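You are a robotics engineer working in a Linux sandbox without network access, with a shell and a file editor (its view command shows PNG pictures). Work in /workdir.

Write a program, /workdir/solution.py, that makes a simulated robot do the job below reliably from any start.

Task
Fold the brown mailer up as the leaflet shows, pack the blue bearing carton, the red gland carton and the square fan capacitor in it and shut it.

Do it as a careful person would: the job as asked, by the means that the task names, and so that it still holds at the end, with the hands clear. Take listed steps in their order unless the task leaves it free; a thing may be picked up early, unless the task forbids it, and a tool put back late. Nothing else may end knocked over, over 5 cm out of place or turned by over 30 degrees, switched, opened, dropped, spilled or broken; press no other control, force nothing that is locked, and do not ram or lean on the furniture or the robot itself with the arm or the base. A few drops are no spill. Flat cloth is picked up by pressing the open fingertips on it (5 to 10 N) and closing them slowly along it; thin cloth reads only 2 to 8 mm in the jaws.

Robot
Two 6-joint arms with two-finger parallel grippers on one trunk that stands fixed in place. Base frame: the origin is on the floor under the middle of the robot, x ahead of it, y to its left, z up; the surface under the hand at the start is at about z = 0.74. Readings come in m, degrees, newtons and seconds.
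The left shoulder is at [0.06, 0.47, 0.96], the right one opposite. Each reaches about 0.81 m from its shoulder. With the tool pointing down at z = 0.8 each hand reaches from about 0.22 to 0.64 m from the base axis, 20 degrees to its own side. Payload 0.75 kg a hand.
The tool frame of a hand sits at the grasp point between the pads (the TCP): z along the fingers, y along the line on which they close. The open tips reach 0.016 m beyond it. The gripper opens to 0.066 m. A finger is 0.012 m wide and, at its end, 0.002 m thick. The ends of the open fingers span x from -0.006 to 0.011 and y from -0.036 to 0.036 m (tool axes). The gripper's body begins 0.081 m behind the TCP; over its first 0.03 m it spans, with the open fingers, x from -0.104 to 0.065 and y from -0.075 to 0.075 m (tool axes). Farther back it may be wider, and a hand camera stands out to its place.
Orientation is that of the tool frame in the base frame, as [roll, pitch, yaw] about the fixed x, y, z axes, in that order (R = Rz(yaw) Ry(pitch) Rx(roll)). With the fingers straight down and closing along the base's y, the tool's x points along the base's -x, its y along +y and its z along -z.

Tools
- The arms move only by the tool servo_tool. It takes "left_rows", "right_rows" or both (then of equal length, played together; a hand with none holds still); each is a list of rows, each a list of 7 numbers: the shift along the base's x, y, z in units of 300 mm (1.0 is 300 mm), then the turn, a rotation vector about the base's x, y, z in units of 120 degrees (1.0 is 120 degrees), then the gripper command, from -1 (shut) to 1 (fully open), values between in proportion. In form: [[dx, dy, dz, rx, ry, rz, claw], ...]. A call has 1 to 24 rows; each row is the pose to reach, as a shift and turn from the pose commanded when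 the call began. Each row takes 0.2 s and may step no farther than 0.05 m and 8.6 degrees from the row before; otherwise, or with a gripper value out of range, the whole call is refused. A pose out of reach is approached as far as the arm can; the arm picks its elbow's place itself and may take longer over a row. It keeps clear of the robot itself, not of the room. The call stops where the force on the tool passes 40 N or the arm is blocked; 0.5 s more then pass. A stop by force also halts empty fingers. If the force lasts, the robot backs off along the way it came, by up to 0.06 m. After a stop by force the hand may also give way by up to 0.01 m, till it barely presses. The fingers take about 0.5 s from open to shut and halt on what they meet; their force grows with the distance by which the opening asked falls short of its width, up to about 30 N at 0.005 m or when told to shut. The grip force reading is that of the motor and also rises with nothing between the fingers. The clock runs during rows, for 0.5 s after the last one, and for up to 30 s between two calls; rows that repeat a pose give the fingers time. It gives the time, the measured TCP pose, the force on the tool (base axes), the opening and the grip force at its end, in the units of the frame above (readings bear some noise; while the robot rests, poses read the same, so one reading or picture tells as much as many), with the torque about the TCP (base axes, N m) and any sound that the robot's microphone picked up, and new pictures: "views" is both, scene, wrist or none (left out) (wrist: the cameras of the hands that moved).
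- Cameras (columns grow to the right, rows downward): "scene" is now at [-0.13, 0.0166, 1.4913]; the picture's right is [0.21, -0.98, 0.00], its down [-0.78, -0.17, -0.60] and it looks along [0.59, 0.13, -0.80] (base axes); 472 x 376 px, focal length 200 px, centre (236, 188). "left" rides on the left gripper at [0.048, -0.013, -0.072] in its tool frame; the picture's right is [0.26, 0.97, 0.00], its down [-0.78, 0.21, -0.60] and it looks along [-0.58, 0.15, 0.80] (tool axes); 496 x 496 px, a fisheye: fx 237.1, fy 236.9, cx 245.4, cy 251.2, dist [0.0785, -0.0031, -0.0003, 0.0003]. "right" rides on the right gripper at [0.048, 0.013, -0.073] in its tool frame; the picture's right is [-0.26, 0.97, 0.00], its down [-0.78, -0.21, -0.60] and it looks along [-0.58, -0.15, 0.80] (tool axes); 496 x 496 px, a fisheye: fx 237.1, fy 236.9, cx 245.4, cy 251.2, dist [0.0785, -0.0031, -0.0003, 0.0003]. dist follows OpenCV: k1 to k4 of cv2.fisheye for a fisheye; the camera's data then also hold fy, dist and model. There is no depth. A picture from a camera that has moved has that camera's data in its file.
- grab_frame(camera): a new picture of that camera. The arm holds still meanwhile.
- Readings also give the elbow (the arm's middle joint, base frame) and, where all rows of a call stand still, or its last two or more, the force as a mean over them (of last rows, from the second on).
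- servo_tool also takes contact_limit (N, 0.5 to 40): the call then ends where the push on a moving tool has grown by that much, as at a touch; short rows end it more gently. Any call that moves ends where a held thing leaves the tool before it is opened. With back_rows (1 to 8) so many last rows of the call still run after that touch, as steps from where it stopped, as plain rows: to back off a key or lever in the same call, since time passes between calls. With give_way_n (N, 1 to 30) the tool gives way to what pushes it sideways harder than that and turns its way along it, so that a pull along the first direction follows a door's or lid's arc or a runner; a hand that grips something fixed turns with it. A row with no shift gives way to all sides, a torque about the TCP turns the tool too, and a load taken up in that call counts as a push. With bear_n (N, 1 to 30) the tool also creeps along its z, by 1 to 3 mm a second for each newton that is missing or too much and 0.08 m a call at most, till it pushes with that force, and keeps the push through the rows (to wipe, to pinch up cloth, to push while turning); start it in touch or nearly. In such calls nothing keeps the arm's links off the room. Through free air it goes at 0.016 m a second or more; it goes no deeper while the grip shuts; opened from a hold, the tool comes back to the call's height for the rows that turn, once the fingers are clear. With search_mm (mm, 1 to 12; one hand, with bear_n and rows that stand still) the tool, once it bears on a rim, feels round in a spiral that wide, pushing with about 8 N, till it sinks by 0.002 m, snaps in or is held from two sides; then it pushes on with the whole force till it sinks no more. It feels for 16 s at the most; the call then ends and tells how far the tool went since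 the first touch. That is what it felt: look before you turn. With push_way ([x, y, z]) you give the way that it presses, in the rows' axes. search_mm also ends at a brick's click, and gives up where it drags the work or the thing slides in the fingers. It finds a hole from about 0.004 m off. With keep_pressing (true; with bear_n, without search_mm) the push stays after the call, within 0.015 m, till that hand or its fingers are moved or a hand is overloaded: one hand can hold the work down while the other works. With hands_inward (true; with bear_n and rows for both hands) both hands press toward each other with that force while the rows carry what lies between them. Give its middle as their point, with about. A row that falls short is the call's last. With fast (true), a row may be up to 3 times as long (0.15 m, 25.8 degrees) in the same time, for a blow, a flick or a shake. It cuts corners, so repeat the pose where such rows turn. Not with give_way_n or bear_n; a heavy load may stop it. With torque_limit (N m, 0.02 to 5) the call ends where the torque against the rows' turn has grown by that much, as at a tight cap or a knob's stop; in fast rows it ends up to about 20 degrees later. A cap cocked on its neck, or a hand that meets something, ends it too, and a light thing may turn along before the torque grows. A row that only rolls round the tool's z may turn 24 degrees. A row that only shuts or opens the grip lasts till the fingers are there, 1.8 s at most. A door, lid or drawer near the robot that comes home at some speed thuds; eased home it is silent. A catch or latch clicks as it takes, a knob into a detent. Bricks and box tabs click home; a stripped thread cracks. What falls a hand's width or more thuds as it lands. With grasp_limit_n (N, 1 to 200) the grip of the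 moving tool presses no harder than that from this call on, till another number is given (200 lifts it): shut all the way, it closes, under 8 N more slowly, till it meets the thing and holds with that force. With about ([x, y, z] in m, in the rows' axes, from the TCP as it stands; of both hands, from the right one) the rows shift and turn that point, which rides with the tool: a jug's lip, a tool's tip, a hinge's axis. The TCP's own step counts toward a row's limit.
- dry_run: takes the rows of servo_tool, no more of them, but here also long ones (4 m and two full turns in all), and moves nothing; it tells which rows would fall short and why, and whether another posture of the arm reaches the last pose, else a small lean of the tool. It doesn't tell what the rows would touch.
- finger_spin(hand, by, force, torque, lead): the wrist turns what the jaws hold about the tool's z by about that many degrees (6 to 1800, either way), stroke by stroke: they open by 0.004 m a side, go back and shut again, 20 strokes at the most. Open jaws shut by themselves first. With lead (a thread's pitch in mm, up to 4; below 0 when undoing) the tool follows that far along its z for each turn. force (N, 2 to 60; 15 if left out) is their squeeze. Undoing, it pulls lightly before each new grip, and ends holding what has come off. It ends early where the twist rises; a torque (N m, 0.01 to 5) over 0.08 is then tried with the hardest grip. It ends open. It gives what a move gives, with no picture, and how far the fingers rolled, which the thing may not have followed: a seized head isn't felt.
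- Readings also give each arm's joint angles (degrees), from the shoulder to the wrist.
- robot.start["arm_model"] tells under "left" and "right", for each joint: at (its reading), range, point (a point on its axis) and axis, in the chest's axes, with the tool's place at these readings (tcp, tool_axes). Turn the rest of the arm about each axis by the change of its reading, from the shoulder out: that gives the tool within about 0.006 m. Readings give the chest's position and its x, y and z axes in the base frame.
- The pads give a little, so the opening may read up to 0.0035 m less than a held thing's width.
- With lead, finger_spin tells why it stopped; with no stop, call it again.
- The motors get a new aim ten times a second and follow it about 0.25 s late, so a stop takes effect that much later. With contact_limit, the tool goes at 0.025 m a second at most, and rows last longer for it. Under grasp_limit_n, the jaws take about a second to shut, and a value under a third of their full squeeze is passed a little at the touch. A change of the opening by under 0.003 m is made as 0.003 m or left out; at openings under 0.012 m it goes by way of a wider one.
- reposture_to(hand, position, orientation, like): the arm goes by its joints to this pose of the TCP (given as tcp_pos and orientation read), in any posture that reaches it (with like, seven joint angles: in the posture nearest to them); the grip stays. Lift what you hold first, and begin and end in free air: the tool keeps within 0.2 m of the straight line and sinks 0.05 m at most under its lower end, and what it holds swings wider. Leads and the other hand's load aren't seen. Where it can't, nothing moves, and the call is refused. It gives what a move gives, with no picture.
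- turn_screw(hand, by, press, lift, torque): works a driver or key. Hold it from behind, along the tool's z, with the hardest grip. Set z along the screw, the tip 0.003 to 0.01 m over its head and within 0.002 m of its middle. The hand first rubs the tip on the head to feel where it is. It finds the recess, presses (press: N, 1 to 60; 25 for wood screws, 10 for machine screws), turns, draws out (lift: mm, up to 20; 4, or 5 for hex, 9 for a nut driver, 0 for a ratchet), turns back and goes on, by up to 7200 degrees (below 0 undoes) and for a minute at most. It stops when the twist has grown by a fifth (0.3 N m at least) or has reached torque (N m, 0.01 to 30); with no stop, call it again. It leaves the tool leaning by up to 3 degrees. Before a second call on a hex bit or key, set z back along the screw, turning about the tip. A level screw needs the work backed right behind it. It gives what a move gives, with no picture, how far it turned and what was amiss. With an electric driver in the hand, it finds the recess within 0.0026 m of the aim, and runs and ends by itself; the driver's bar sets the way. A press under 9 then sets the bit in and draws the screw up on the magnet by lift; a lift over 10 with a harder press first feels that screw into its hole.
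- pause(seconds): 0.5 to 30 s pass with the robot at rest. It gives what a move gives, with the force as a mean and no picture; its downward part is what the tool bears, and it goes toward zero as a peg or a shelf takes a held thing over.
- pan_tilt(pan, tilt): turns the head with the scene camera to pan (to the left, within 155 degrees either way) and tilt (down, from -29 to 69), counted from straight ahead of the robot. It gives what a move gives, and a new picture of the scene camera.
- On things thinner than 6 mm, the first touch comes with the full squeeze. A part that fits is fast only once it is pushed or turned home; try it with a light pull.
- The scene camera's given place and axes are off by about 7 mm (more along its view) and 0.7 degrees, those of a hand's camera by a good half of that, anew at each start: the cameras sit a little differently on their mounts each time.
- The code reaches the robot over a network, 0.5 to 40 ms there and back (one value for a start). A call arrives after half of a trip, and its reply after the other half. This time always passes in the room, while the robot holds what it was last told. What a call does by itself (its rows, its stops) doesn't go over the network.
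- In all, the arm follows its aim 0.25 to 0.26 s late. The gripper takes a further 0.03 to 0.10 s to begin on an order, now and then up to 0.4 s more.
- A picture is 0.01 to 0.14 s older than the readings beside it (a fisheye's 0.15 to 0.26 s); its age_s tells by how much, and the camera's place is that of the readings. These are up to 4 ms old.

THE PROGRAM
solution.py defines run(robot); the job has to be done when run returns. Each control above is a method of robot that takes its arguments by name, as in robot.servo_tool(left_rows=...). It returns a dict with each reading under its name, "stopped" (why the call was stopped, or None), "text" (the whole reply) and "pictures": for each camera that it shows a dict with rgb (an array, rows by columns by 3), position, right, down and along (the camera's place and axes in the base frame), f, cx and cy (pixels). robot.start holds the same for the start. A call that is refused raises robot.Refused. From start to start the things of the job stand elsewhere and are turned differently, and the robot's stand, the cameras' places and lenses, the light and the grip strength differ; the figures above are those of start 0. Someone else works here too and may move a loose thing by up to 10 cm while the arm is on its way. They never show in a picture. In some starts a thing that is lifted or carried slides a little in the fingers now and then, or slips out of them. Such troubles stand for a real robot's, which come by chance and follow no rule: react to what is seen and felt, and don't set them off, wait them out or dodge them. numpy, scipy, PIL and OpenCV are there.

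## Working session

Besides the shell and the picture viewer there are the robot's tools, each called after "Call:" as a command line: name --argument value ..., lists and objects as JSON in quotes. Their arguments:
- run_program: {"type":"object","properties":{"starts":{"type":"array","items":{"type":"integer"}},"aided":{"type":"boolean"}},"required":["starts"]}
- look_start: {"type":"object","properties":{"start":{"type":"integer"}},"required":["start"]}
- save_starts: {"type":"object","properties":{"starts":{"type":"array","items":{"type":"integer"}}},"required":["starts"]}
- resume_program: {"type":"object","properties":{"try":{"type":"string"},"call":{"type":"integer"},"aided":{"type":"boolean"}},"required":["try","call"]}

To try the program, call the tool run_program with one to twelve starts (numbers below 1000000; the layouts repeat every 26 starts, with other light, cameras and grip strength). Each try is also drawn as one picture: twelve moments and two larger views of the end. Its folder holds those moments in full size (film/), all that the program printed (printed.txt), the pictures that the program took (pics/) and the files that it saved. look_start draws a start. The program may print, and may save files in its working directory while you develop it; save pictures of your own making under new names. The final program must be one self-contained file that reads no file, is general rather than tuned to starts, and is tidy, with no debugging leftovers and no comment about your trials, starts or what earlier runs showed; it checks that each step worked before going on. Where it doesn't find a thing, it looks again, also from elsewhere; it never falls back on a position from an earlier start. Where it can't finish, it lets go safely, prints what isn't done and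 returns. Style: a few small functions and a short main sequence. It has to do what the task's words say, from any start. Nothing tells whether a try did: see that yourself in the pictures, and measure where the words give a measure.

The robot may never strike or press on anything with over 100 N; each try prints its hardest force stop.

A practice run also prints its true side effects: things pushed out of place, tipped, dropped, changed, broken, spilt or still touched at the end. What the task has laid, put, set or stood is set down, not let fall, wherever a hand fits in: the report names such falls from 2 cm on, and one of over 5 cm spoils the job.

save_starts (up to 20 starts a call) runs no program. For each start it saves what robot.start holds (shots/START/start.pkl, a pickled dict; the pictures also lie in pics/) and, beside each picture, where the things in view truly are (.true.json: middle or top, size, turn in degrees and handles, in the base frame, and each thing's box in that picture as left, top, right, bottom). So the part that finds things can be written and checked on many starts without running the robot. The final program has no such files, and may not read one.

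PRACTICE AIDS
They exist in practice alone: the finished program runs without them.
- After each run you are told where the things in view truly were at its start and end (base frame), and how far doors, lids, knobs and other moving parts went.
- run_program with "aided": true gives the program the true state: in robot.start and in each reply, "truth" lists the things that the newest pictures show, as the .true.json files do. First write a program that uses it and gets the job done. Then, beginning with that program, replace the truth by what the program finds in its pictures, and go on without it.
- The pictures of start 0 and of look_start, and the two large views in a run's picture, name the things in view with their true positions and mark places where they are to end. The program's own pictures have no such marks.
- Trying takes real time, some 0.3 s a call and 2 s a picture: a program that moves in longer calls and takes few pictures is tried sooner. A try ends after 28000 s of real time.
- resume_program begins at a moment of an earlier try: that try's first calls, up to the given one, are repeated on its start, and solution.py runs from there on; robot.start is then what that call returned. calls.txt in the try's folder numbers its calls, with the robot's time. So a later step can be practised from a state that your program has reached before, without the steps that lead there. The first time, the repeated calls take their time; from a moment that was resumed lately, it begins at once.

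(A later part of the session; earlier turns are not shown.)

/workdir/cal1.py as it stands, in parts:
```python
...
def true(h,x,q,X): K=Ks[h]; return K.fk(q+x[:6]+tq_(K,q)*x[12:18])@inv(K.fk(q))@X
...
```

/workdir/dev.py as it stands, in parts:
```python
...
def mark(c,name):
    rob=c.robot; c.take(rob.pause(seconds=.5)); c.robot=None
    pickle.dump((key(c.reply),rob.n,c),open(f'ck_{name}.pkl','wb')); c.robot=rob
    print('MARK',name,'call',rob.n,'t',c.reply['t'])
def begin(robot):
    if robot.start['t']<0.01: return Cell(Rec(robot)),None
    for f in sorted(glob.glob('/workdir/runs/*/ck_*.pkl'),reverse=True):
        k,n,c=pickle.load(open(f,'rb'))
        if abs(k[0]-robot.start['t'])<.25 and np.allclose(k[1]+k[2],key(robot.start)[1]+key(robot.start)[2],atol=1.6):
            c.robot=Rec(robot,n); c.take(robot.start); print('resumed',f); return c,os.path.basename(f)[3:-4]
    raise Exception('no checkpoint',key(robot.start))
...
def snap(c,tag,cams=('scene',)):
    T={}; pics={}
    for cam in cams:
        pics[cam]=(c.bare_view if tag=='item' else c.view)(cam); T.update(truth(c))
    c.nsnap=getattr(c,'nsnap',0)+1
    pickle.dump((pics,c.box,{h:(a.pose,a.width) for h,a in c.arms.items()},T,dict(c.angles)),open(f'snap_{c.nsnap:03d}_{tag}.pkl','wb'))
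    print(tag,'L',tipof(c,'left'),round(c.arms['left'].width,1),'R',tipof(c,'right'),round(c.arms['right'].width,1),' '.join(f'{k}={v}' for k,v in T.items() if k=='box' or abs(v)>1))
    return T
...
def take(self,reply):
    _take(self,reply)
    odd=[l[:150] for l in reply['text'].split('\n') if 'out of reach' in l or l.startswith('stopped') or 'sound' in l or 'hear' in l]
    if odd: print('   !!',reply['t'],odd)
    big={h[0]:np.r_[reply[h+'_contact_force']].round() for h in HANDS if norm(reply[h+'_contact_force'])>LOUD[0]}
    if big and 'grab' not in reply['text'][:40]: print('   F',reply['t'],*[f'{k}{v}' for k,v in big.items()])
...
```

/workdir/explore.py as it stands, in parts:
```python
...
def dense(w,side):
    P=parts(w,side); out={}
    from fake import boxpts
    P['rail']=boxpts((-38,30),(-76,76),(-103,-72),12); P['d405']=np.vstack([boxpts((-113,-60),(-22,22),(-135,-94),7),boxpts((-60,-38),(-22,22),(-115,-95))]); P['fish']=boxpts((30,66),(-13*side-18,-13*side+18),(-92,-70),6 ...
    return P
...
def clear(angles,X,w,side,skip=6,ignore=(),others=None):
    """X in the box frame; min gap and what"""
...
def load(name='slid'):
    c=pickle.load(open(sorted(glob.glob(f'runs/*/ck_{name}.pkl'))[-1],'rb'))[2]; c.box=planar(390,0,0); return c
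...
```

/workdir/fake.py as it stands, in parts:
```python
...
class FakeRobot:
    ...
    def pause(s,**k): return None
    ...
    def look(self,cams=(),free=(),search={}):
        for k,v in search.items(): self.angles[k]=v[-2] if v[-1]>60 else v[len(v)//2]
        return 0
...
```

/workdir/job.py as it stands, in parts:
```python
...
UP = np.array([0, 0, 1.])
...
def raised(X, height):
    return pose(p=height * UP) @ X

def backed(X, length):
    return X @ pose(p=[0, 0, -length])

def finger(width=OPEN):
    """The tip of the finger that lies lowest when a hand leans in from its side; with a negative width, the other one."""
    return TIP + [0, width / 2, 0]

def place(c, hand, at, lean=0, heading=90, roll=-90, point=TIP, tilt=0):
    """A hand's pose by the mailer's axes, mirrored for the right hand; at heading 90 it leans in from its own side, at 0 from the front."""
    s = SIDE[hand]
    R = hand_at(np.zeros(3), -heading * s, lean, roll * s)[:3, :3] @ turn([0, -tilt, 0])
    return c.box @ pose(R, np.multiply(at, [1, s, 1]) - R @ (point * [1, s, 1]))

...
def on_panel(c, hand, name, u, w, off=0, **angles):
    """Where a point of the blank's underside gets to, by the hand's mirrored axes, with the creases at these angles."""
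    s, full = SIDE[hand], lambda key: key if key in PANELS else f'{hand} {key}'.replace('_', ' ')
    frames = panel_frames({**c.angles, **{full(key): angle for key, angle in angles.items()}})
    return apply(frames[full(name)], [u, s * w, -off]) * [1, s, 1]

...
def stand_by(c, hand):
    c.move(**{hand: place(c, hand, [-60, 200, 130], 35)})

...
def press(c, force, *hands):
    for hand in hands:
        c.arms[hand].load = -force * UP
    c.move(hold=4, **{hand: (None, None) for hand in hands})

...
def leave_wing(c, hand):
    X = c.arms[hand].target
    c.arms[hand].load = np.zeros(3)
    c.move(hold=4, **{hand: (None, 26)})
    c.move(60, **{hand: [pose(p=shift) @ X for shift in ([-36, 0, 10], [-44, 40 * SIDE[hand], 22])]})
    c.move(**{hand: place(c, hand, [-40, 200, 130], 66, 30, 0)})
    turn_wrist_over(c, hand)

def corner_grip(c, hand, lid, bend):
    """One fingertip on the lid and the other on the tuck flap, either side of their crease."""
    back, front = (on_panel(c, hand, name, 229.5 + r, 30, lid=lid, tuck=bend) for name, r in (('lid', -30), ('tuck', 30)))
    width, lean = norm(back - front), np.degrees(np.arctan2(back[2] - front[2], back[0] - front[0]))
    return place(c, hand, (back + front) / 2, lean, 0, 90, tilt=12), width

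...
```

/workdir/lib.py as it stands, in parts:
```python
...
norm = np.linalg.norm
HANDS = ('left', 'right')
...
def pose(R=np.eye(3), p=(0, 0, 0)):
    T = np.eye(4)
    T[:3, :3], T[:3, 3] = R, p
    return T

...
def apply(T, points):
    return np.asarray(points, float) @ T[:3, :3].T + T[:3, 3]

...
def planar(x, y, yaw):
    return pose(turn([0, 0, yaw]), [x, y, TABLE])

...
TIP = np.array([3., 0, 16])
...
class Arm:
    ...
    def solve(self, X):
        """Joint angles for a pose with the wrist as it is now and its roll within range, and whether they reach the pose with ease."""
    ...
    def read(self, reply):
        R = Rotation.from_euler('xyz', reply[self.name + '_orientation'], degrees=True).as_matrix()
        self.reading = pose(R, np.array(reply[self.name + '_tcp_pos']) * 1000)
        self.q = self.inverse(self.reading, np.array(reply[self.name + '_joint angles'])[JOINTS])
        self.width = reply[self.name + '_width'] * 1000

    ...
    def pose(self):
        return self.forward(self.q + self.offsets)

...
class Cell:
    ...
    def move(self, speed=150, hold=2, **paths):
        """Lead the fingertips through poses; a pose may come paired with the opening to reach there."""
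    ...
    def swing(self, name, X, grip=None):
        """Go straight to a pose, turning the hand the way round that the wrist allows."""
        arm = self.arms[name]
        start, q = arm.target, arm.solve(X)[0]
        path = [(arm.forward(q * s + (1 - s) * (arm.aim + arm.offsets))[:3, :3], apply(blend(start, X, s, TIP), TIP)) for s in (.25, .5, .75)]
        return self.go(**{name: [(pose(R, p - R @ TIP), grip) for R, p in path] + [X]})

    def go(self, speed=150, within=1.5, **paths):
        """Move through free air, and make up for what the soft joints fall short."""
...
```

```bash
cd /workdir && cat runs/042_start25/printed.txt | cut -c1-260 | tail -30; echo; cat runs/043_start25/printed.txt | cut -c1-260; python3 show.py 043 "[75,76,77]" 3 480 ""
```

```text
resumed /workdir/runs/038_start25/ck_tucked.pkl
look l r n 309 moved 24.7 [380.2  -5.1   2.5] err [ 3.2 -0.1 -0.5] Linner=90/99.4 Rinner=90/85.1 Ltop=90/79.9 Rtop=90/94.3 Rwing=0/-4.3
held L [ 56.3 119.9 137.8] 2.0 R [  57.6 -118.6  140.9] 2.0 box=([0.422, -0.004, 0.742], 1.0, 1) Rtop=94.1 Ltop=79.9 LbackE=89.5 RbackE=89.5 Louter=89.6 Router=89.6 Linner=99.3 lid=-1.4 Rinner=85.3
down L [-22.5  83.2  77.9] 4.0 R [-19.4 -82.2  82. ] 3.6 box=([0.422, 0.0, 0.741], 0.0, 0) Rwing=94.3 Lwing=95.3 Rtop=94.1 Ltop=79.9 LfrontE=89.5 RfrontE=89.5 Linner=99.3 Rinner=85.3 Louter=89.6 Router=89.6 RbackE=89.5 LbackE=89.5 lid=47.7 tuck=48.7
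MARK led call 749 t 942.0
one L [-23.5  88.5  80.1] 2.0 R [   3.6 -278.9  157. ] 25.7 box=([0.416, -0.002, 0.743], -3.0, 1) Lwing=88.9 Ltop=80.0 LfrontE=89.5 Linner=99.3 Louter=89.6 LbackE=89.5 tuck=48.8 lid=46.6 front=89.5 back=91.2 Rwing=88.0 Rtop=94.0
corner L [-23.3  89.   80.7] 2.0 R [-29.  -44.4 132. ] 51.2 box=([0.415, 0.0, 0.743], -3.0, 1) Lwing=89.6 Ltop=80.0 LfrontE=89.5 tuck=53.9 Linner=99.3 Louter=89.6 lid=47.3 Rwing=88.0 LbackE=89.5 Rtop=94.0 front=89.5 Rinner=85.3 Router=89.6
caged L [-57.3 198.4 135.4] 26.4 R [-30.2 -44.1 131.7] 50.8 box=([0.415, 0.0, 0.741], -3.0, 0) tuck=57.6 lid=46.6 Rwing=88.0 Rtop=94.0 Rinner=85.3 Router=89.6 front=89.6 back=91.2 Lwing=88.0 Ltop=80.0 LfrontE=89.5 Louter=89.6
MARK caged call 774 t 985.9
lid55_62 L [-56.8 198.1 135.6] 26.4 R [-34.8 -43.8 118.4] 51.2 box=([0.415, 0.0, 0.741], -3.0, 0) tuck=78.3 lid=50.4 Rwing=88.1 Rtop=94.0 Rinner=85.3 Router=89.6 front=89.6 back=91.2 Lwing=88.1 Ltop=80.0 Louter=89.6
lid56_80 L [-56.6 197.8 135.9] 26.4 R [-33.7 -43.9 114.1] 44.9 box=([0.418, 0.0, 0.741], -2.0, 0) tuck=90.8 Rwing=88.1 lid=50.5 Rtop=94.0 Rinner=85.3 front=89.6 Router=89.6 back=91.2 Lwing=88.1 Ltop=80.0 Louter=89.6
lid56_100 L [-56.4 197.7 135.9] 26.4 R [-29.5 -43.1 111.7] 37.6 box=([0.424, 0.001, 0.741], 0.0, 0) tuck=97.7 Rwing=88.2 lid=52.9 Rtop=94.0 front=89.6 Rinner=85.3 Router=89.6 back=91.2 Lwing=88.2 Ltop=80.0 Louter=89.6
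lid56_120 L [-56.2 197.6 136. ] 26.4 R [-23.5 -43.2 110.7] 29.7 box=([0.431, 0.002, 0.741], 2.0, 0) tuck=102.8 lid=55.8 Rwing=88.2 Rtop=94.0 front=89.6 Rinner=85.3 Router=89.6 back=91.2 Lwing=88.2 Ltop=80.0 Louter=89.6
lid62_120 L [-56.1 197.5 136. ] 26.4 R [-26.4 -43.  104.5] 30.7 box=([0.432, 0.002, 0.741], 2.0, 0) tuck=100.8 Rwing=88.3 lid=59.2 Rtop=94.0 front=89.6 Rinner=85.3 Router=89.6 back=91.2 Lwing=88.3 Ltop=80.0 Louter=89.6
lid68_116 L [-56.  197.4 136. ] 26.4 R [-31.6 -43.1  91.4] 32.7 box=([0.434, 0.002, 0.741], 3.0, 0) tuck=90.5 lid=67.8 Rwing=88.5 Rtop=94.0 front=89.7 Rinner=85.4 Router=89.6 back=91.2 Lwing=88.5 Ltop=80.0 Louter=89.6
lid72_112 L [-55.9 197.3 136. ] 26.4 R [-33.6 -43.   85.3] 32.3 box=([0.435, 0.002, 0.741], 3.0, 0) tuck=86.5 lid=71.8 Rwing=88.6 front=89.7 Rtop=94.0 Rinner=85.4 Router=89.6 back=91.2 Lwing=88.6 Ltop=80.0 Louter=89.6
pressed L [-55.6 197.  135.9] 26.4 R [  3.8 -45.   67.8] 62.4 box=([0.46, 0.008, 0.741], 12.0, 0) tuck=54.1 lid=85.2 Rtop=94.0 front=90.0 Rwing=88.9 Rinner=85.4 Router=89.6 back=91.2 Lwing=88.9 Ltop=80.0 Louter=89.6 RfrontE=89.5 Linner=99.3
end L [-55.3 196.7 135.7] 26.4 R [ -58.9 -199.8  133.6] 62.4 box=([0.458, 0.006, 0.741], 11.0, 0) Ltop=80.0 Lwing=88.4 Louter=89.6 Linner=99.2 RfrontE=89.5 Rwing=88.4 Rtop=94.0 Router=89.6 Rinner=85.4 tuck=54.0 lid=61.5 front=90.1 back=91.2
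MARK shut call 799 t 1008.9

resumed /workdir/runs/042_start25/ck_led.pkl
look r n 192 moved 10.3 [419.6   1.7  -3.1] err [ 3.6  3.7 -0.1] Linner=90/99.3 Rinner=90/85.3 Ltop=90/80.0 Rtop=90/94.0 lid=50/46.4 tuck=45/48.8
corner L [-22.5  86.   81.6] 2.0 R [-28.7 -30.1 126.4] 57.1 box=([0.415, 0.001, 0.743], -4.0, 1) Lwing=90.2 Ltop=80.0 tuck=53.7 lid=47.4 Linner=99.3 Louter=89.6 Rwing=88.0 Rtop=94.0 front=89.5 Rinner=85.3 RfrontE=89.5 Router=89.6 back=91.2
look l n 178 moved 3.7 [416.7   1.1  -2.6] err [3.7 1.1 0.4] Rinner=90/85.3 Ltop=90/80.0 Rtop=90/94.0 lid=53/48.7 tuck=51/54.8
caged L [-54.5 199.7 133.8] 26.1 R [-27.  -29.6 122.9] 56.8 box=([0.413, 0.0, 0.741], -3.0, 0) tuck=54.8 lid=48.7 Rwing=88.0 Rtop=94.0 front=89.6 Rinner=85.3 Router=89.6 Lwing=88.1 back=91.2 Ltop=80.0 Louter=89.6
MARK caged call 780 t 994.9
look l n 221 moved 16.5 [430.5   3.   -0.9] err [ 1.5  1.  -1.9] Rinner=90/85.3 Ltop=90/80.0 Rtop=90/94.0
bend122 L [-60.9 198.3 135.5] 26.1 R [-37.8 -30.6 107.1] 30.7 box=([0.429, 0.002, 0.741], 1.0, 0) tuck=87.7 lid=59.8 Rwing=88.3 front=89.6 Rtop=94.0 Rinner=85.3 Router=89.6 Lwing=88.3 back=91.2 Ltop=80.0 Louter=89.6
look l n 122 moved 16.8 [442.9   7.8   1.4] err [-2.1  2.8 -4.6] Rinner=90/85.3 Ltop=90/80.0 Rtop=90/94.0 tuck=90/84.6
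bend131 L [-64.6 195.7 136.1] 26.1 R [-35.7 -34.  106.8] 28.1 box=([0.445, 0.005, 0.741], 6.0, 0) tuck=84.6 lid=61.0 Rwing=88.4 front=89.6 Rtop=94.0 Rinner=85.3 Router=89.6 Lwing=88.4 back=91.2 Ltop=80.0 Louter=89.6
look l n 162 moved 35.6 [465.3  12.7   9.9] err [ 3.3  0.7 -0.1] Rinner=90/85.3 Ltop=90/80.0 Rtop=90/94.0 lid=67/62.9 tuck=78/80.7
bend140 L [-57.9 201.8 136.5] 26.1 R [-45.8 -28.3 106.5] 22.4 box=([0.463, 0.012, 0.741], 10.0, 0) tuck=80.7 lid=62.9 front=89.6 Rwing=88.4 Rtop=94.0 Rinner=85.3 Router=89.6 Lwing=88.4 back=91.2 Ltop=80.0 Louter=89.6
look l n 177 moved 41.5 [491.3  22.7  18.9] err [ 2.3  0.7 -0.1] Rinner=90/85.3 Ltop=90/80.0 Rtop=90/94.0 tuck=73/75.8
bend150 L [-53.1 207.4 136.8] 26.1 R [-48.2 -28.7 106.3] 19.5 box=([0.489, 0.022, 0.741], 19.0, 0) tuck=75.8 lid=64.1 front=89.6 Rwing=88.4 Rtop=94.0 Rinner=85.3 Router=89.6 Lwing=88.4 back=91.2 Ltop=80.0 Louter=89.6
lid60 L [-52.9 207.2 137.2] 26.1 R [-21.  -30.1  98.8] 19.5 box=([0.51, 0.036, 0.741], 29.0, 0) tuck=74.6 lid=68.1 front=89.6 Rwing=88.5 Rtop=94.0 Rinner=85.3 Router=89.6 Lwing=88.5 back=91.2 Ltop=80.0 Louter=89.6
lid66 L [-53.  207.1 137.6] 26.1 R [-24.6 -30.6  89.7] 19.8 box=([0.512, 0.036, 0.741], 30.0, 0) tuck=69.2 front=89.6 lid=72.9 Rwing=88.6 Rtop=94.0 Rinner=85.3 Router=89.6 Lwing=88.7 Ltop=80.0 back=91.2 Louter=89.6
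lid72 L [-52.9 206.9 137.8] 26.1 R [-27.9 -30.8  80. ] 19.5 box=([0.512, 0.036, 0.741], 30.0, 0) tuck=67.2 front=89.6 lid=76.9 Rwing=88.7 Rtop=94.0 Rinner=85.3 Router=89.6 Lwing=88.7 Ltop=80.0 back=91.2 Louter=89.6
pressed L [-52.6 206.8 138.3] 26.1 R [  3.7 -27.9  66.6] 60.7 box=([0.558, 0.087, 0.741], 23.0, 0) tuck=44.8 front=91.2 Rtop=93.8 Rwing=88.9 Rinner=85.5 Router=89.6 lid=86.9 back=90.8 Ltop=80.1 Lwing=88.9 Louter=89.6
look l r n 141 moved 99.4 [561.2  86.6  22.1] err [ 3.2 -0.4 -0.9] Ltop=90/80.1 Rtop=90/93.8 lid=170/64.8 tuck=90/48.8
end L [-129.7  176.1  139. ] 26.1 R [-160.4 -227.8  126.1] 61.7 box=([0.558, 0.087, 0.741], 23.0, 0) Ltop=80.1 Lwing=88.5 Louter=89.6 tuck=48.8 Rtop=93.8 Rwing=88.4 front=91.2 lid=64.8 Router=89.6 back=90.9
MARK shut call 821 t 1024.8
```

View /workdir/v/a.png

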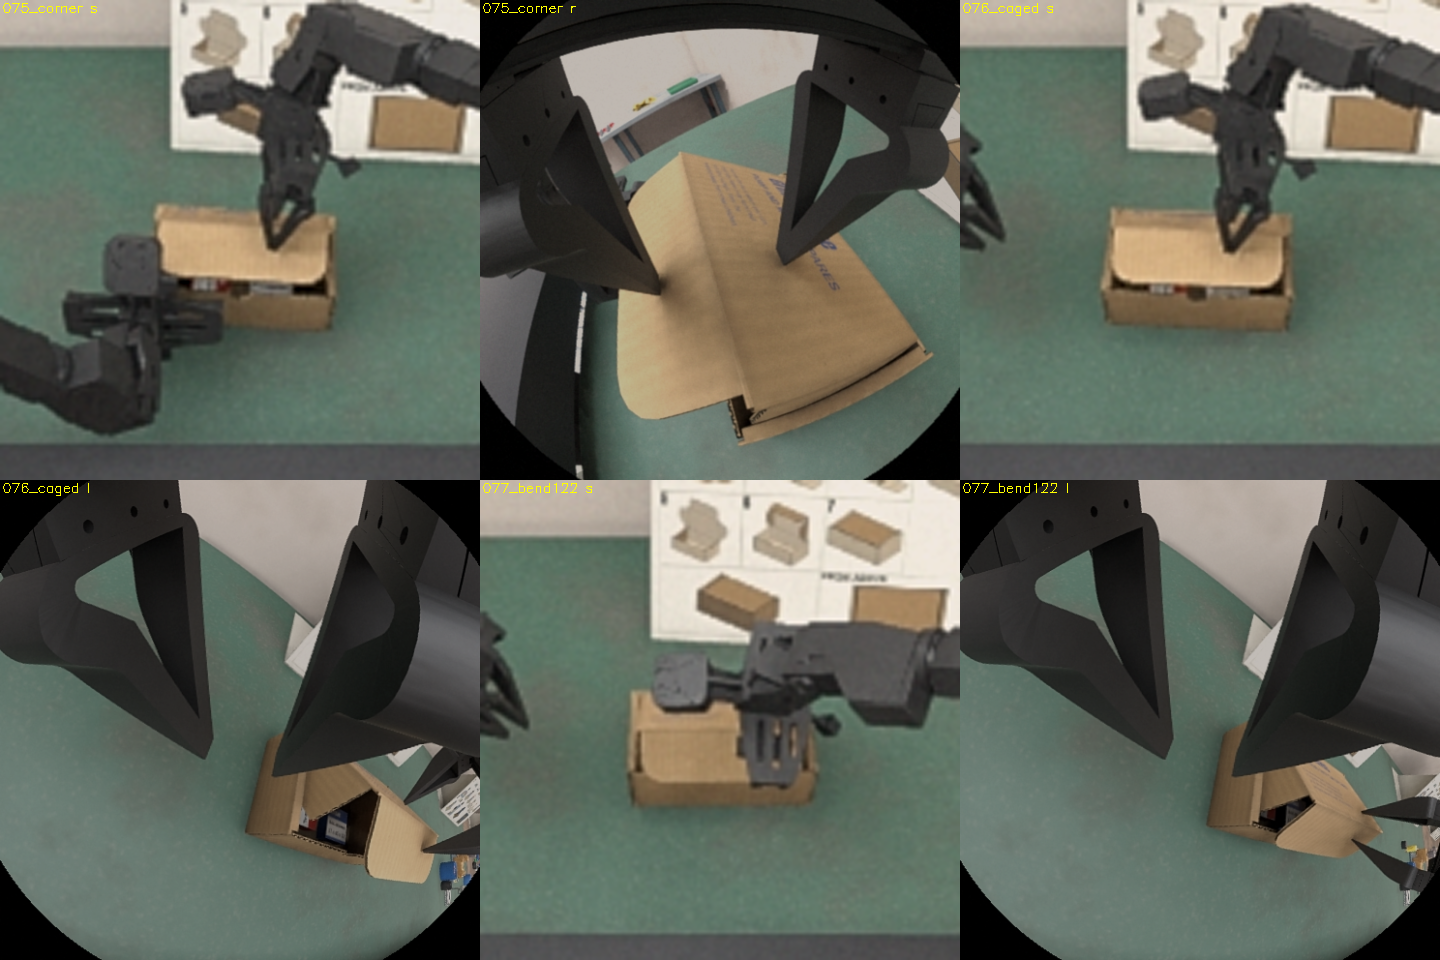

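```bash
cd /workdir
cat > t17.py <<'E'
from explore import *
c=load('caged'); c.box=planar(415,0,0)
c.angles.update({'lid':50,'tuck':80}); print(c.angles)
def push(lid,bend,lean,W=60,r=38,w=15): return place(c,'right',on_panel(c,'right','tuck',229.5+r,w,lid=lid,tuck=bend),lean,0,90,finger(W),tilt=12)
R=[push(48,55,0),push(50,120,15)]
for X in R: print(c.arms['right'].solve(X), apply(inv(c.box)@X,finger(60)*[1,-1,1]),apply(inv(c.box)@X,finger(-60)*[1,-1,1]))
oth=cKDTree(np.vstack([apply(inv(c.box)@X,np.vstack(list(dense(60,-1).values()))) for X in R]))
for roll in (-90,90):
  for lean in (25,35,45,55):
    for tilt in (10,20,28):
      for W in (0,50):
        X=place(c,'left',[63,0,36],lean,90,roll,tilt=tilt*(1 if roll<0 else -1))
        if apply(inv(c.box)@X,[0,0,-100])[0]<63: X=place(c,'left',[63,0,36],lean,90,roll,tilt=-tilt*(1 if roll<0 else -1))
        q,ok=c.arms['left'].solve(X); P=apply(X,np.vstack(list(dense(W,1).values())))
        print(roll,lean,tilt,W,q,ok,clear(c.angles,inv(c.box)@X,W,1,6,others=oth),'hand',round(oth.query(apply(inv(c.box),P))[0].min()),'xmax',round(P[:,0].max()))
E
python3 t17.py
```

```text
{'left inner': 90, 'right inner': 90, 'left back ear': 90, 'right back ear': 90, 'back': 89, 'left front ear': 90, 'right front ear': 90, 'front': 89, 'left outer': 90, 'left top': 90, 'right outer': 90, 'right top': 90, 'lid': 50, 'tuck': 80, 'left wing': 89, 'right wing': 89}
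(array([ 57.4,  31.6,  77.8,   7.4,  60.7, -35.7]), np.True_) [-60.3 -15.  133.1] [-120.3  -15.   133.1]
(array([ 60.2,  32.9,  85.6,  -9.7,  44. , -25.5]), np.True_) [-34.1 -15.   99.6] [-92.1 -15.   84.1]
-90 25 10 0 [39.7 67.6 32.2 26.7 73.6 31.2] False (0, 'finger/back') hand 46 xmax 618
-90 25 10 50 [39.7 67.6 32.2 26.7 73.6 31.2] False (0, 'finger/back') hand 46 xmax 618
-90 25 20 0 [37.8 70.   9.4 31.1 91.3 34.2] False (1, 'finger/back') hand 62 xmax 639
-90 25 20 50 [37.8 70.   9.4 31.1 91.3 34.2] False (0, 'finger/back') hand 62 xmax 639
-90 25 28 0 [36.7 70.   5.2 34.9 98.9 33.9] False (2, 'finger/back') hand 76 xmax 651
-90 25 28 50 [36.7 70.   5.2 34.9 98.9 33.9] False (2, 'finger/back') hand 76 xmax 651
-90 35 10 0 [37.2 61.9 47.4 38.7 62.7 18.1] True (0, 'finger/back') hand 55 xmax 618
-90 35 10 50 [37.2 61.9 47.4 38.7 62.7 18.1] True (0, 'finger/back') hand 55 xmax 618
-90 35 20 0 [35.6 70.  16.6 39.8 84.5 25.6] False (1, 'finger/back') hand 71 xmax 639
-90 35 20 50 [35.6 70.  16.6 39.8 84.5 25.6] False (0, 'finger/back') hand 71 xmax 639
-90 35 28 0 [34.7 70.   7.9 42.6 94.  27.1] False (2, 'finger/back') hand 84 xmax 651
-90 35 28 50 [34.7 70.   7.9 42.6 94.  27.1] False (2, 'finger/back') hand 84 xmax 651
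-90 45 10 0 [34.9 60.1 56.  52.6 57.6  3.5] True (0, 'finger/back') hand 68 xmax 618
-90 45 10 50 [34.9 60.1 56.  52.6 57.6  3.5] True (0, 'finger/back') hand 68 xmax 618
-90 45 20 0 [33.5 70.  33.6 50.2 75.3 11.2] False (1, 'finger/back') hand 82 xmax 639
-90 45 20 50 [33.5 70.  33.6 50.2 75.3 11.2] False (0, 'finger/back') hand 82 xmax 639
-90 45 28 0 [ 32.8  70.    2.   52.3 100.2  31. ] False (2, 'finger/back') hand 94 xmax 651
-90 45 28 50 [ 32.8  70.    2.   52.3 100.2  31. ] False (2, 'finger/back') hand 94 xmax 651
-90 55 10 0 [ 32.9  60.6  61.1  67.   57.  -11.5] True (0, 'finger/back') hand 81 xmax 618
-90 55 10 50 [ 32.9  60.6  61.1  67.   57.  -11.5] True (0, 'finger/back') hand 81 xmax 618
-90 55 20 0 [31.6 70.  41.4 61.3 72.2 -1.7] False (1, 'finger/back') hand 95 xmax 639
-90 55 20 50 [31.6 70.  41.4 61.3 72.2 -1.7] False (0, 'finger/back') hand 95 xmax 639
-90 55 28 0 [31.1 70.  16.3 59.5 86.6  8.8] False (2, 'finger/back') hand 106 xmax 651
-90 55 28 50 [31.1 70.  16.3 59.5 86.6  8.8] False (2, 'finger/back') hand 99 xmax 651
90 25 10 0 [  40.    65.2   36.8   27.    71.4 -149.5] False (0, 'finger/back') hand 36 xmax 559
90 25 10 50 [  40.    65.2   36.8   27.    71.4 -149.5] False (0, 'finger/back') hand 36 xmax 559
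90 25 20 0 [  38.1   70.    22.    31.4   86.4 -148.7] False (0, 'finger/back') hand 43 xmax 594
90 25 20 50 [  38.1   70.    22.    31.4   86.4 -148.7] False (0, 'finger/back') hand 43 xmax 594
90 25 28 0 [  36.9   70.     9.1   34.9   96.8 -146.8] False (1, 'finger/back') hand 50 xmax 624
90 25 28 50 [  36.9   70.     9.1   34.9   96.8 -146.8] False (1, 'finger/back') hand 50 xmax 624
90 35 10 0 [  37.5   60.3   50.5   39.1   61.3 -162.6] False (0, 'finger/back') hand 58 xmax 559
90 35 10 50 [  37.5   60.3   50.5   39.1   61.3 -162.6] False (0, 'finger/back') hand 58 xmax 559
90 35 20 0 [  35.8   70.    24.4   40.1   81.4 -156.7] False (0, 'finger/back') hand 68 xmax 594
90 35 20 50 [  35.8   70.    24.4   40.1   81.4 -156.7] False (0, 'finger/back') hand 68 xmax 594
90 35 28 0 [  34.8   70.     9.5   42.7   93.3 -153.2] False (1, 'finger/back') hand 74 xmax 624
90 35 28 50 [  34.8   70.     9.5   42.7   93.3 -153.2] False (1, 'finger/back') hand 74 xmax 624
90 45 10 0 [  35.2   58.8   58.6   53.3   56.5 -177.5] False (0, 'finger/back') hand 65 xmax 559
90 45 10 50 [  35.2   58.8   58.6   53.3   56.5 -177.5] False (0, 'finger/back') hand 65 xmax 559
90 45 20 0 [  33.7   69.2   38.4   50.7   73.6 -170.5] False (0, 'finger/back') hand 82 xmax 594
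90 45 20 50 [  33.7   69.2   38.4   50.7   73.6 -170.5] False (0, 'finger/back') hand 82 xmax 594
90 45 28 0 [  32.9   70.     2.    53.2  103.6 -144.4] False (1, 'finger/back') hand 94 xmax 624
90 45 28 50 [  32.9   70.     2.    53.2  103.6 -144.4] False (1, 'finger/back') hand 94 xmax 624
90 55 10 0 [ 33.1  59.4  63.5  67.9  56.2 167.3] False (0, 'finger/back') hand 73 xmax 559
90 55 10 50 [ 33.1  59.4  63.5  67.9  56.2 167.3] False (0, 'finger/back') hand 73 xmax 559
90 55 20 0 [ 31.8  68.5  45.4  61.9  71.1 176.5] False (0, 'finger/back') hand 89 xmax 594
90 55 20 50 [ 31.8  68.5  45.4  61.9  71.1 176.5] False (0, 'finger/back') hand 89 xmax 594
90 55 28 0 [  31.2   70.    29.1   60.1   83.5 -176.5] False (1, 'finger/back') hand 100 xmax 624
90 55 28 50 [  31.2   70.    29.1   60.1   83.5 -176.5] False (1, 'finger/back') hand 97 xmax 624
```

```bash
cd /workdir && python3 - <<'E'
import json,glob
for s in (25,12,3,7,0):
    T=json.load(open(glob.glob(f'shots/{s}/pics/*scene.true.json')[0]))
    L=T if isinstance(T,list) else T.get('things',T)
    for t in L:
        if 'leaf' in t['name'] or 'instr' in t['name'] or 'sheet' in t['name']: print(s,t)
E
```

```text
(no output)
```

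```bash
cd /workdir && python3 - <<'E'
import json,glob
T=json.load(open(glob.glob(f'shots/25/pics/*scene.true.json')[0]))
L=T if isinstance(T,list) else T.get('things',T)
for t in L: print(str(t)[:260])
E
python3 -c "
import pickle,glob
from job import *
for f in ['runs/043_start25/ck_caged.pkl']:
    c=pickle.load(open(f,'rb'))[2]; print(c.depth)
"
```

```text
{'name': 'brown mailer', 'centre': [0.243, 0.058, 0.741], 'size': [0.196, 0.113, 0.003], 'yaw': -94.0, 'tilt': 0, 'foot_top_z': [0.74, 0.743], 'box': [208, 175, 269, 203]}
{'name': 'blue bearing carton', 'centre': [0.4, 0.296, 0.748], 'size': [0.046, 0.046, 0.016], 'yaw': 110.0, 'tilt': 0, 'foot_top_z': [0.74, 0.756], 'box': [173, 141, 187, 156]}
{'name': 'brown mailer inside', 'top': [0.247, 0.058, 0.743], 'size': [0.152, 0.086], 'yaw': -94.0}
{'name': 'red gland carton', 'centre': [0.571, 0.367, 0.749], 'size': [0.042, 0.042, 0.018], 'yaw': 108.0, 'tilt': 0, 'foot_top_z': [0.74, 0.758], 'box': [167, 107, 179, 119]}
{'name': 'square fan capacitor', 'centre': [0.488, -0.165, 0.748], 'size': [0.047, 0.037, 0.017], 'yaw': -101.0, 'tilt': 0, 'foot_top_z': [0.74, 0.757], 'box': [297, 138, 312, 149]}
{'name': 'brown mailer right back ear', 'centre': [0.321, -0.068, 0.741], 'handles': [[0.315, -0.087, 0.741]], 'moves': 'turns', 'axis': [-1.0, 0.07, 0.0], 'pivot': [0.325, -0.043, 0.741], 'now': 0.0, 'shut_open': [90.0, 0.0], 'box': [268, 170, 285, 186]}
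{'name': 'brown mailer right outer wall', 'centre': [0.234, -0.072, 0.741], 'moves': 'turns', 'axis': [-1.0, 0.07, 0.0], 'pivot': [0.236, -0.04, 0.741], 'now': -0.0, 'shut_open': [90.0, 0.0], 'box': [266, 184, 288, 205]}
{'name': 'brown mailer right wall top', 'centre': [0.231, -0.107, 0.741], 'moves': 'turns', 'axis': [-1.0, 0.07, 0.0], 'pivot': [0.231, -0.103, 0.741], 'now': 0.0, 'shut_open': [90.0, 0.0], 'box': [285, 188, 289, 205]}
{'name': 'brown mailer back wall', 'centre': [0.331, 0.052, 0.741], 'moves': 'turns', 'axis': [-0.07, -1.0, 0.0], 'pivot': [0.299, 0.054, 0.741], 'now': -0.0, 'shut_open': [90.0, 0.0], 'box': [215, 161, 271, 184]}
{'name': 'brown mailer right inner wall', 'centre': [0.229, -0.141, 0.741], 'handles': [[0.227, -0.164, 0.741]], 'moves': 'turns', 'axis': [-1.0, 0.07, 0.0], 'pivot': [0.231, -0.11, 0.741], 'now': 0.0, 'shut_open': [90.0, 0.0], 'box': [288, 189, 308, 208]}
{'name': 'brown mailer right lid wing', 'centre': [0.409, -0.064, 0.741], 'handles': [[0.419, -0.088, 0.741]], 'moves': 'turns', 'axis': [-1.0, 0.07, 0.0], 'pivot': [0.409, -0.041, 0.741], 'now': 0.0, 'shut_open': [90.0, 0.0], 'box': [269, 146, 286, 169]}
{'name': 'brown mailer right front ear', 'centre': [0.148, -0.056, 0.741], 'handles': [[0.15, -0.075, 0.741]], 'moves': 'turns', 'axis': [-1.0, 0.07, 0.0], 'pivot': [0.147, -0.031, 0.741], 'now': -0.0, 'shut_open': [90.0, 0.0]}
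{'name': 'brown mailer left inner wall', 'centre': [0.256, 0.257, 0.741], 'handles': [[0.258, 0.28, 0.741]], 'moves': 'turns', 'axis': [1.0, -0.07, 0.0], 'pivot': [0.254, 0.226, 0.741], 'now': 0.0, 'shut_open': [90.0, 0.0], 'box': [169, 170, 194, 193]}
{'name': 'brown mailer lid', 'centre': [0.417, 0.046, 0.741], 'moves': 'turns', 'axis': [-0.07, -1.0, 0.0], 'pivot': [0.362, 0.05, 0.741], 'now': -0.0, 'shut_open': [90.0, 0.0], 'box': [221, 138, 273, 169]}
{'name': 'brown mailer front wall', 'centre': [0.155, 0.064, 0.741], 'moves': 'turns', 'axis': [0.07, 1.0, 0.0], 'pivot': [0.186, 0.062, 0.741], 'now': -0.0, 'shut_open': [90.0, 0.0]}
{'name': 'brown mailer left wall top', 'centre': [0.254, 0.222, 0.741], 'moves': 'turns', 'axis': [1.0, -0.07, 0.0], 'pivot': [0.254, 0.219, 0.741], 'now': 0.0, 'shut_open': [90.0, 0.0], 'box': [187, 172, 196, 194]}
624.0
```

View /workdir/runs/043_start25/film.png

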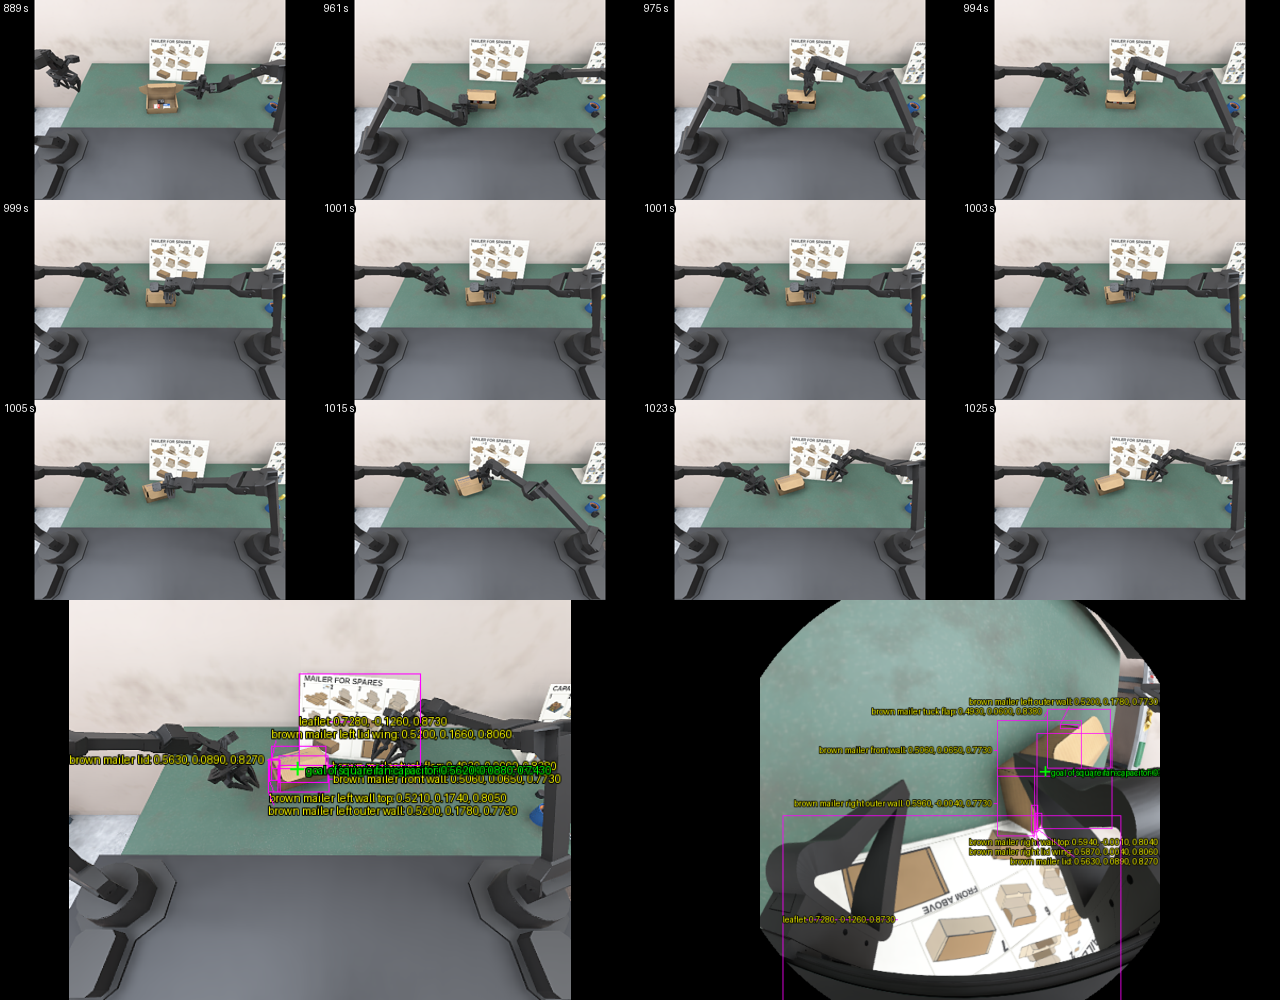

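```bash
cd /workdir && python3 - <<'E'
s=open('job.py').read()
i=s.index('def corner_grip')
s=s[:i]+'''def on_tuck(c, hand, lid, bend, lean, width):
    """The front fingertip on the tuck flap and the other one over the lid."""
    return place(c, hand, on_panel(c, hand, 'tuck', 266, 0, lid=lid, tuck=bend), lean, 0, 90, finger(-width), 12), width

def cage_lid(c, hand):
    """Set the open fingers astride the lid's front crease, so that the lid can't spring up."""
    stand_by(c, hand)
    c.look([hand], ['lid', 'tuck'])
    span = on_panel(c, hand, 'lid', 205, 0) - on_panel(c, hand, 'tuck', 266, 0)
    X, width = on_tuck(c, hand, c.angles['lid'], c.angles['tuck'], np.degrees(np.arctan2(span[2], span[0])), norm(span))
    c.swing(hand, raised(X, 45), width)
    c.go(**{hand: raised(X, 10)})
    c.arms[hand].load = -1.5 * UP
    c.move(30, **{hand: X})
    snap(c, 'corner', ('scene', hand))

def back_stop(c, hand):
    """Set the shut fingers against the back wall, so that the mailer can't slide away."""
    at = lambda u, z: place(c, hand, [u, -4, z], 55, point=TIP + [5, 0, 0], tilt=14)
    c.move(**{hand: [(place(c, hand, [85, 170, 100], 55, tilt=14), 0), at(80, 70)]})
    c.go(80, **{hand: at(68, 48)})
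    c.arms[hand].load = np.array([-2., 0, 0])
    c.move(30, **{hand: at(58, 48)})

def tuck_in(c, hand):
    """Push the tuck flap under the lid and lower it behind the front wall."""
    start = c.angles['lid'], c.angles['tuck'], 0, c.arms[hand].grip
    c.arms[hand].load = np.array([2., 0, 0])
    for a in np.linspace(start, [50, 120, 18, 60], 5)[1:]:
        c.move(40, **{hand: on_tuck(c, hand, *a)})
        snap(c, f'bend{a[1]:.0f}', ('scene',))
    for lid in (57, 63, 69):
        c.move(40, **{hand: on_tuck(c, hand, lid, 119, 20, 60)})
        snap(c, f'lid{lid}', ('scene', hand))
    c.arms[hand].load = np.zeros(3)
    on_lid = lambda lid, lean: (place(c, hand, on_panel(c, hand, 'lid', 202, 0, lid=lid), lean, 0, 90, finger(60), 12), 60)
    for a in ((73, -4), (82, -8), (91, -10)):
        c.move(40, **{hand: on_lid(*a)})
        snap(c, f'lid{a[0]}', ('scene',))
    press(c, 10, hand)
    snap(c, 'pressed', ('scene', hand))
    press(c, 0, hand)
    c.move(**{hand: backed(c.arms[hand].target, 70)})
    c.angles.update({'lid': 88, 'tuck': 90})
'''
open('job.py','w').write(s)
E
cat > solution.py <<'E'
import sys; sys.path.insert(0,'/workdir')
from job import *
def run(robot):
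    c,at=begin(robot)
    leave_wing(c,'right')
    cage_lid(c,'right')
    leave_wing(c,'left')
    stand_by(c,'left')
    c.look(['left'],['lid','tuck'])
    back_stop(c,'left')
    snap(c,'caged',('scene','left'))
    mark(c,'caged')
    tuck_in(c,'right')
    c.arms['left'].load=np.zeros(3)
    c.move(left=[pose(p=[15,0,0])@c.arms['left'].target, place(c,'left',[85,170,100],55,tilt=14)])
    stand_by(c,'right')
    stand_by(c,'left')
    c.look(HANDS,['lid'])
    snap(c,'end',('scene','left','right'))
    c.take(c.robot.pause(seconds=10))
    snap(c,'end',('scene',))
    mark(c,'shut')
E
python3 fake.py led -v; python3 fake.py led -b 415,0,-4
```

```text
  leave_wing:520 {'r finger/tuck': 0}
  leave_wing:521 {'r plate wrist': 14, 'r finger/tuck': 1}
jump right [  1.5  20.7 116.7  67.   67.4 -86.8]
  leave_wing:520 {'l finger/tuck': 0}
  leave_wing:521 {'l plate wrist': 14, 'l finger/tuck': 1}
jump left [  0.2  21.  115.6  70.4  69.9 -89. ]
  back_stop:544 {'l finger/lid': 3, 'l fish/lid': 0, 'l fish/left wing': 1, 'l rail/back': 8, 'l rail/lid': 3, 'l rail/left back ear': 4, 'l rail/left wing': 1, 'l rail/left outer': 0, 'l rail/left top': 0, 'l rail/left inner': 4, 'hands': 11}
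  back_stop:545 {'l finger/back': 0, 'l finger/lid': 0, 'l finger/left wing': 4, 'l rail/back': 4, 'l rail/lid': 0, 'l rail/left back ear': 0, 'l rail/left wing': 0, 'l rail/left outer': 0, 'l rail/left top': 1, 'l rail/left inner': 0, 'l fish/lid': 0, 'hands': 10, 'l fish/left wing': 6, 'l wrist/lid': 0, 'l wrist/left wing': 2}
  back_stop:547 {'l finger/back': 0, 'l finger/lid': 0, 'l finger/left wing': 4, 'l rail/back': 3, 'l rail/lid': 0, 'l rail/left back ear': 0, 'l rail/left wing': 0, 'l rail/left outer': 0, 'l rail/left top': 2, 'l rail/left inner': 0, 'l fish/lid': 0, 'l fish/left wing': 5, 'l wrist/lid': 0, 'l wrist/left wing': 0, 'hands': 8}
MARK caged 24
  tuck_in:554 {'hands': 8}
  tuck_in:554 {'hands': 9, 'r finger/tuck': 5}
  tuck_in:554 {'r finger/tuck': 0, 'hands': 10}
  tuck_in:554 {'r finger/tuck': 0, 'hands': 8}
  tuck_in:557 {'r finger/tuck': 0, 'hands': 9}
  tuck_in:557 {'r finger/tuck': 0, 'hands': 8}
  tuck_in:557 {'r finger/tuck': 0, 'hands': 6, 'r finger/lid': 4, 'r fish/tuck': 8}
  tuck_in:562 {'r finger/lid': 0, 'r finger/tuck': 0, 'hands': 5}
  tuck_in:562 {'r finger/lid': 0, 'r finger/tuck': 1, 'hands': 5}
  tuck_in:562 {'r finger/lid': 0, 'r finger/tuck': 0, 'hands': 5, 'r fish/tuck': 5}
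  press:58 {'r finger/lid': 0, 'r finger/tuck': 0, 'r fish/tuck': 5, 'hands': 5}
  press:58 {'r finger/lid': 0, 'r finger/tuck': 0, 'r fish/tuck': 5, 'hands': 5}
  tuck_in:567 {'r finger/lid': 0, 'r finger/tuck': 0, 'hands': 9}
  run:15 {'l finger/back': 0, 'l finger/lid': 0, 'l rail/back': 0, 'l rail/lid': 0, 'l rail/left back ear': 0, 'l rail/left wing': 1, 'l rail/left outer': 0, 'l rail/left top': 2, 'l rail/left inner': 0, 'l finger/left wing': 3, 'l finger/left top': 2, 'l finger/left inner': 3, 'l finger/left back ear': 6, 'l finger/left outer': 5}
MARK shut 36
  leave_wing:521 {'r plate wrist': 14}
jump right [  1.8  15.1 126.5  71.6  63.4 -90.2]
  cage_lid:538 {'hands': 24}
  leave_wing:520 {'hands': 24}
  leave_wing:521 {'l plate wrist': 14}
  leave_wing:522 {'l dq': 14}
jump left [  0.3  24.1 110.2  67.2  73.3 -87.7]
  back_stop:544 {'hands': 11}
  back_stop:545 {'hands': 10}
  back_stop:547 {'hands': 8}
MARK caged 25
  tuck_in:554 {'hands': 8}
  tuck_in:554 {'hands': 9}
  tuck_in:554 {'hands': 10}
  tuck_in:554 {'hands': 8}
  tuck_in:557 {'hands': 9}
  tuck_in:557 {'hands': 8}
  tuck_in:557 {'hands': 6}
  tuck_in:562 {'hands': 5}
  tuck_in:562 {'hands': 5}
  tuck_in:562 {'hands': 5}
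  press:58 {'hands': 5}
  press:58 {'hands': 5}
  tuck_in:567 {'hands': 9}
MARK shut 36
```

```bash
cd /workdir && sed -i 's/55, point=TIP + \[5, 0, 0\], tilt=14)/55, point=TIP + [5, 0, 0], tilt=-14)/; s/\[85, 170, 100\], 55, tilt=14)/[85, 170, 100], 55, tilt=-14)/' job.py && sed -i 's/55,tilt=14/55,tilt=-14/' solution.py && python3 fake.py led -v | grep -v "r finger"; python3 fake.py led -b 415,0,-4;  python3 fake.py led -b 428,0,4
```

```text
jump right [  1.5  20.7 116.7  67.   67.4 -86.8]
  leave_wing:520 {'l finger/tuck': 0}
  leave_wing:521 {'l plate wrist': 14, 'l finger/tuck': 1}
jump left [  0.2  21.  115.6  70.4  69.9 -89. ]
  back_stop:544 {'l lim1': 1}
  back_stop:545 {'l lim1': 2, 'l finger/back': 6, 'l finger/lid': 6}
  back_stop:547 {'l lim1': 3, 'l finger/back': 0, 'l finger/lid': 0, 'l rail/back': 3, 'l rail/lid': 5, 'l rail/left back ear': 2, 'l rail/left outer': 0, 'l fish/lid': 2, 'l finger/left wing': 8, 'l rail/left wing': 6, 'l rail/left top': 5, 'l rail/left inner': 7, 'l fish/left wing': 8}
MARK caged 24
  run:15 {'l lim1': 0}
MARK shut 36
  leave_wing:521 {'r plate wrist': 14}
jump right [  1.8  15.1 126.5  71.6  63.4 -90.2]
  cage_lid:538 {'hands': 24}
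  leave_wing:520 {'hands': 24}
  leave_wing:521 {'l plate wrist': 14}
  leave_wing:522 {'l dq': 14}
jump left [  0.3  24.1 110.2  67.2  73.3 -87.7]
  back_stop:544 {'l IK': 21, 'l lim1': 0}
  back_stop:545 {'l lim1': 0}
  back_stop:547 {'l lim1': 1}
MARK caged 25
  tuck_in:562 {'hands': 24}
  tuck_in:562 {'hands': 20}
  press:58 {'hands': 20}
  press:58 {'hands': 20}
  tuck_in:567 {'hands': 23}
  run:15 {'l IK': 18, 'l lim1': 0}
MARK shut 37
  leave_wing:521 {'r plate wrist': 14}
  leave_wing:522 {'r dq': 15}
jump right [  1.6  25.5 108.   63.4  71.5 -84.1]
  leave_wing:521 {'l plate wrist': 14}
jump left [  0.4  17.2 122.5  74.4  66.3 -91.1]
MARK caged 25
  tuck_in:562 {'hands': 24}
  tuck_in:562 {'hands': 20}
  press:58 {'hands': 20}
  press:58 {'hands': 20}
  tuck_in:567 {'hands': 23}
MARK shut 37
```

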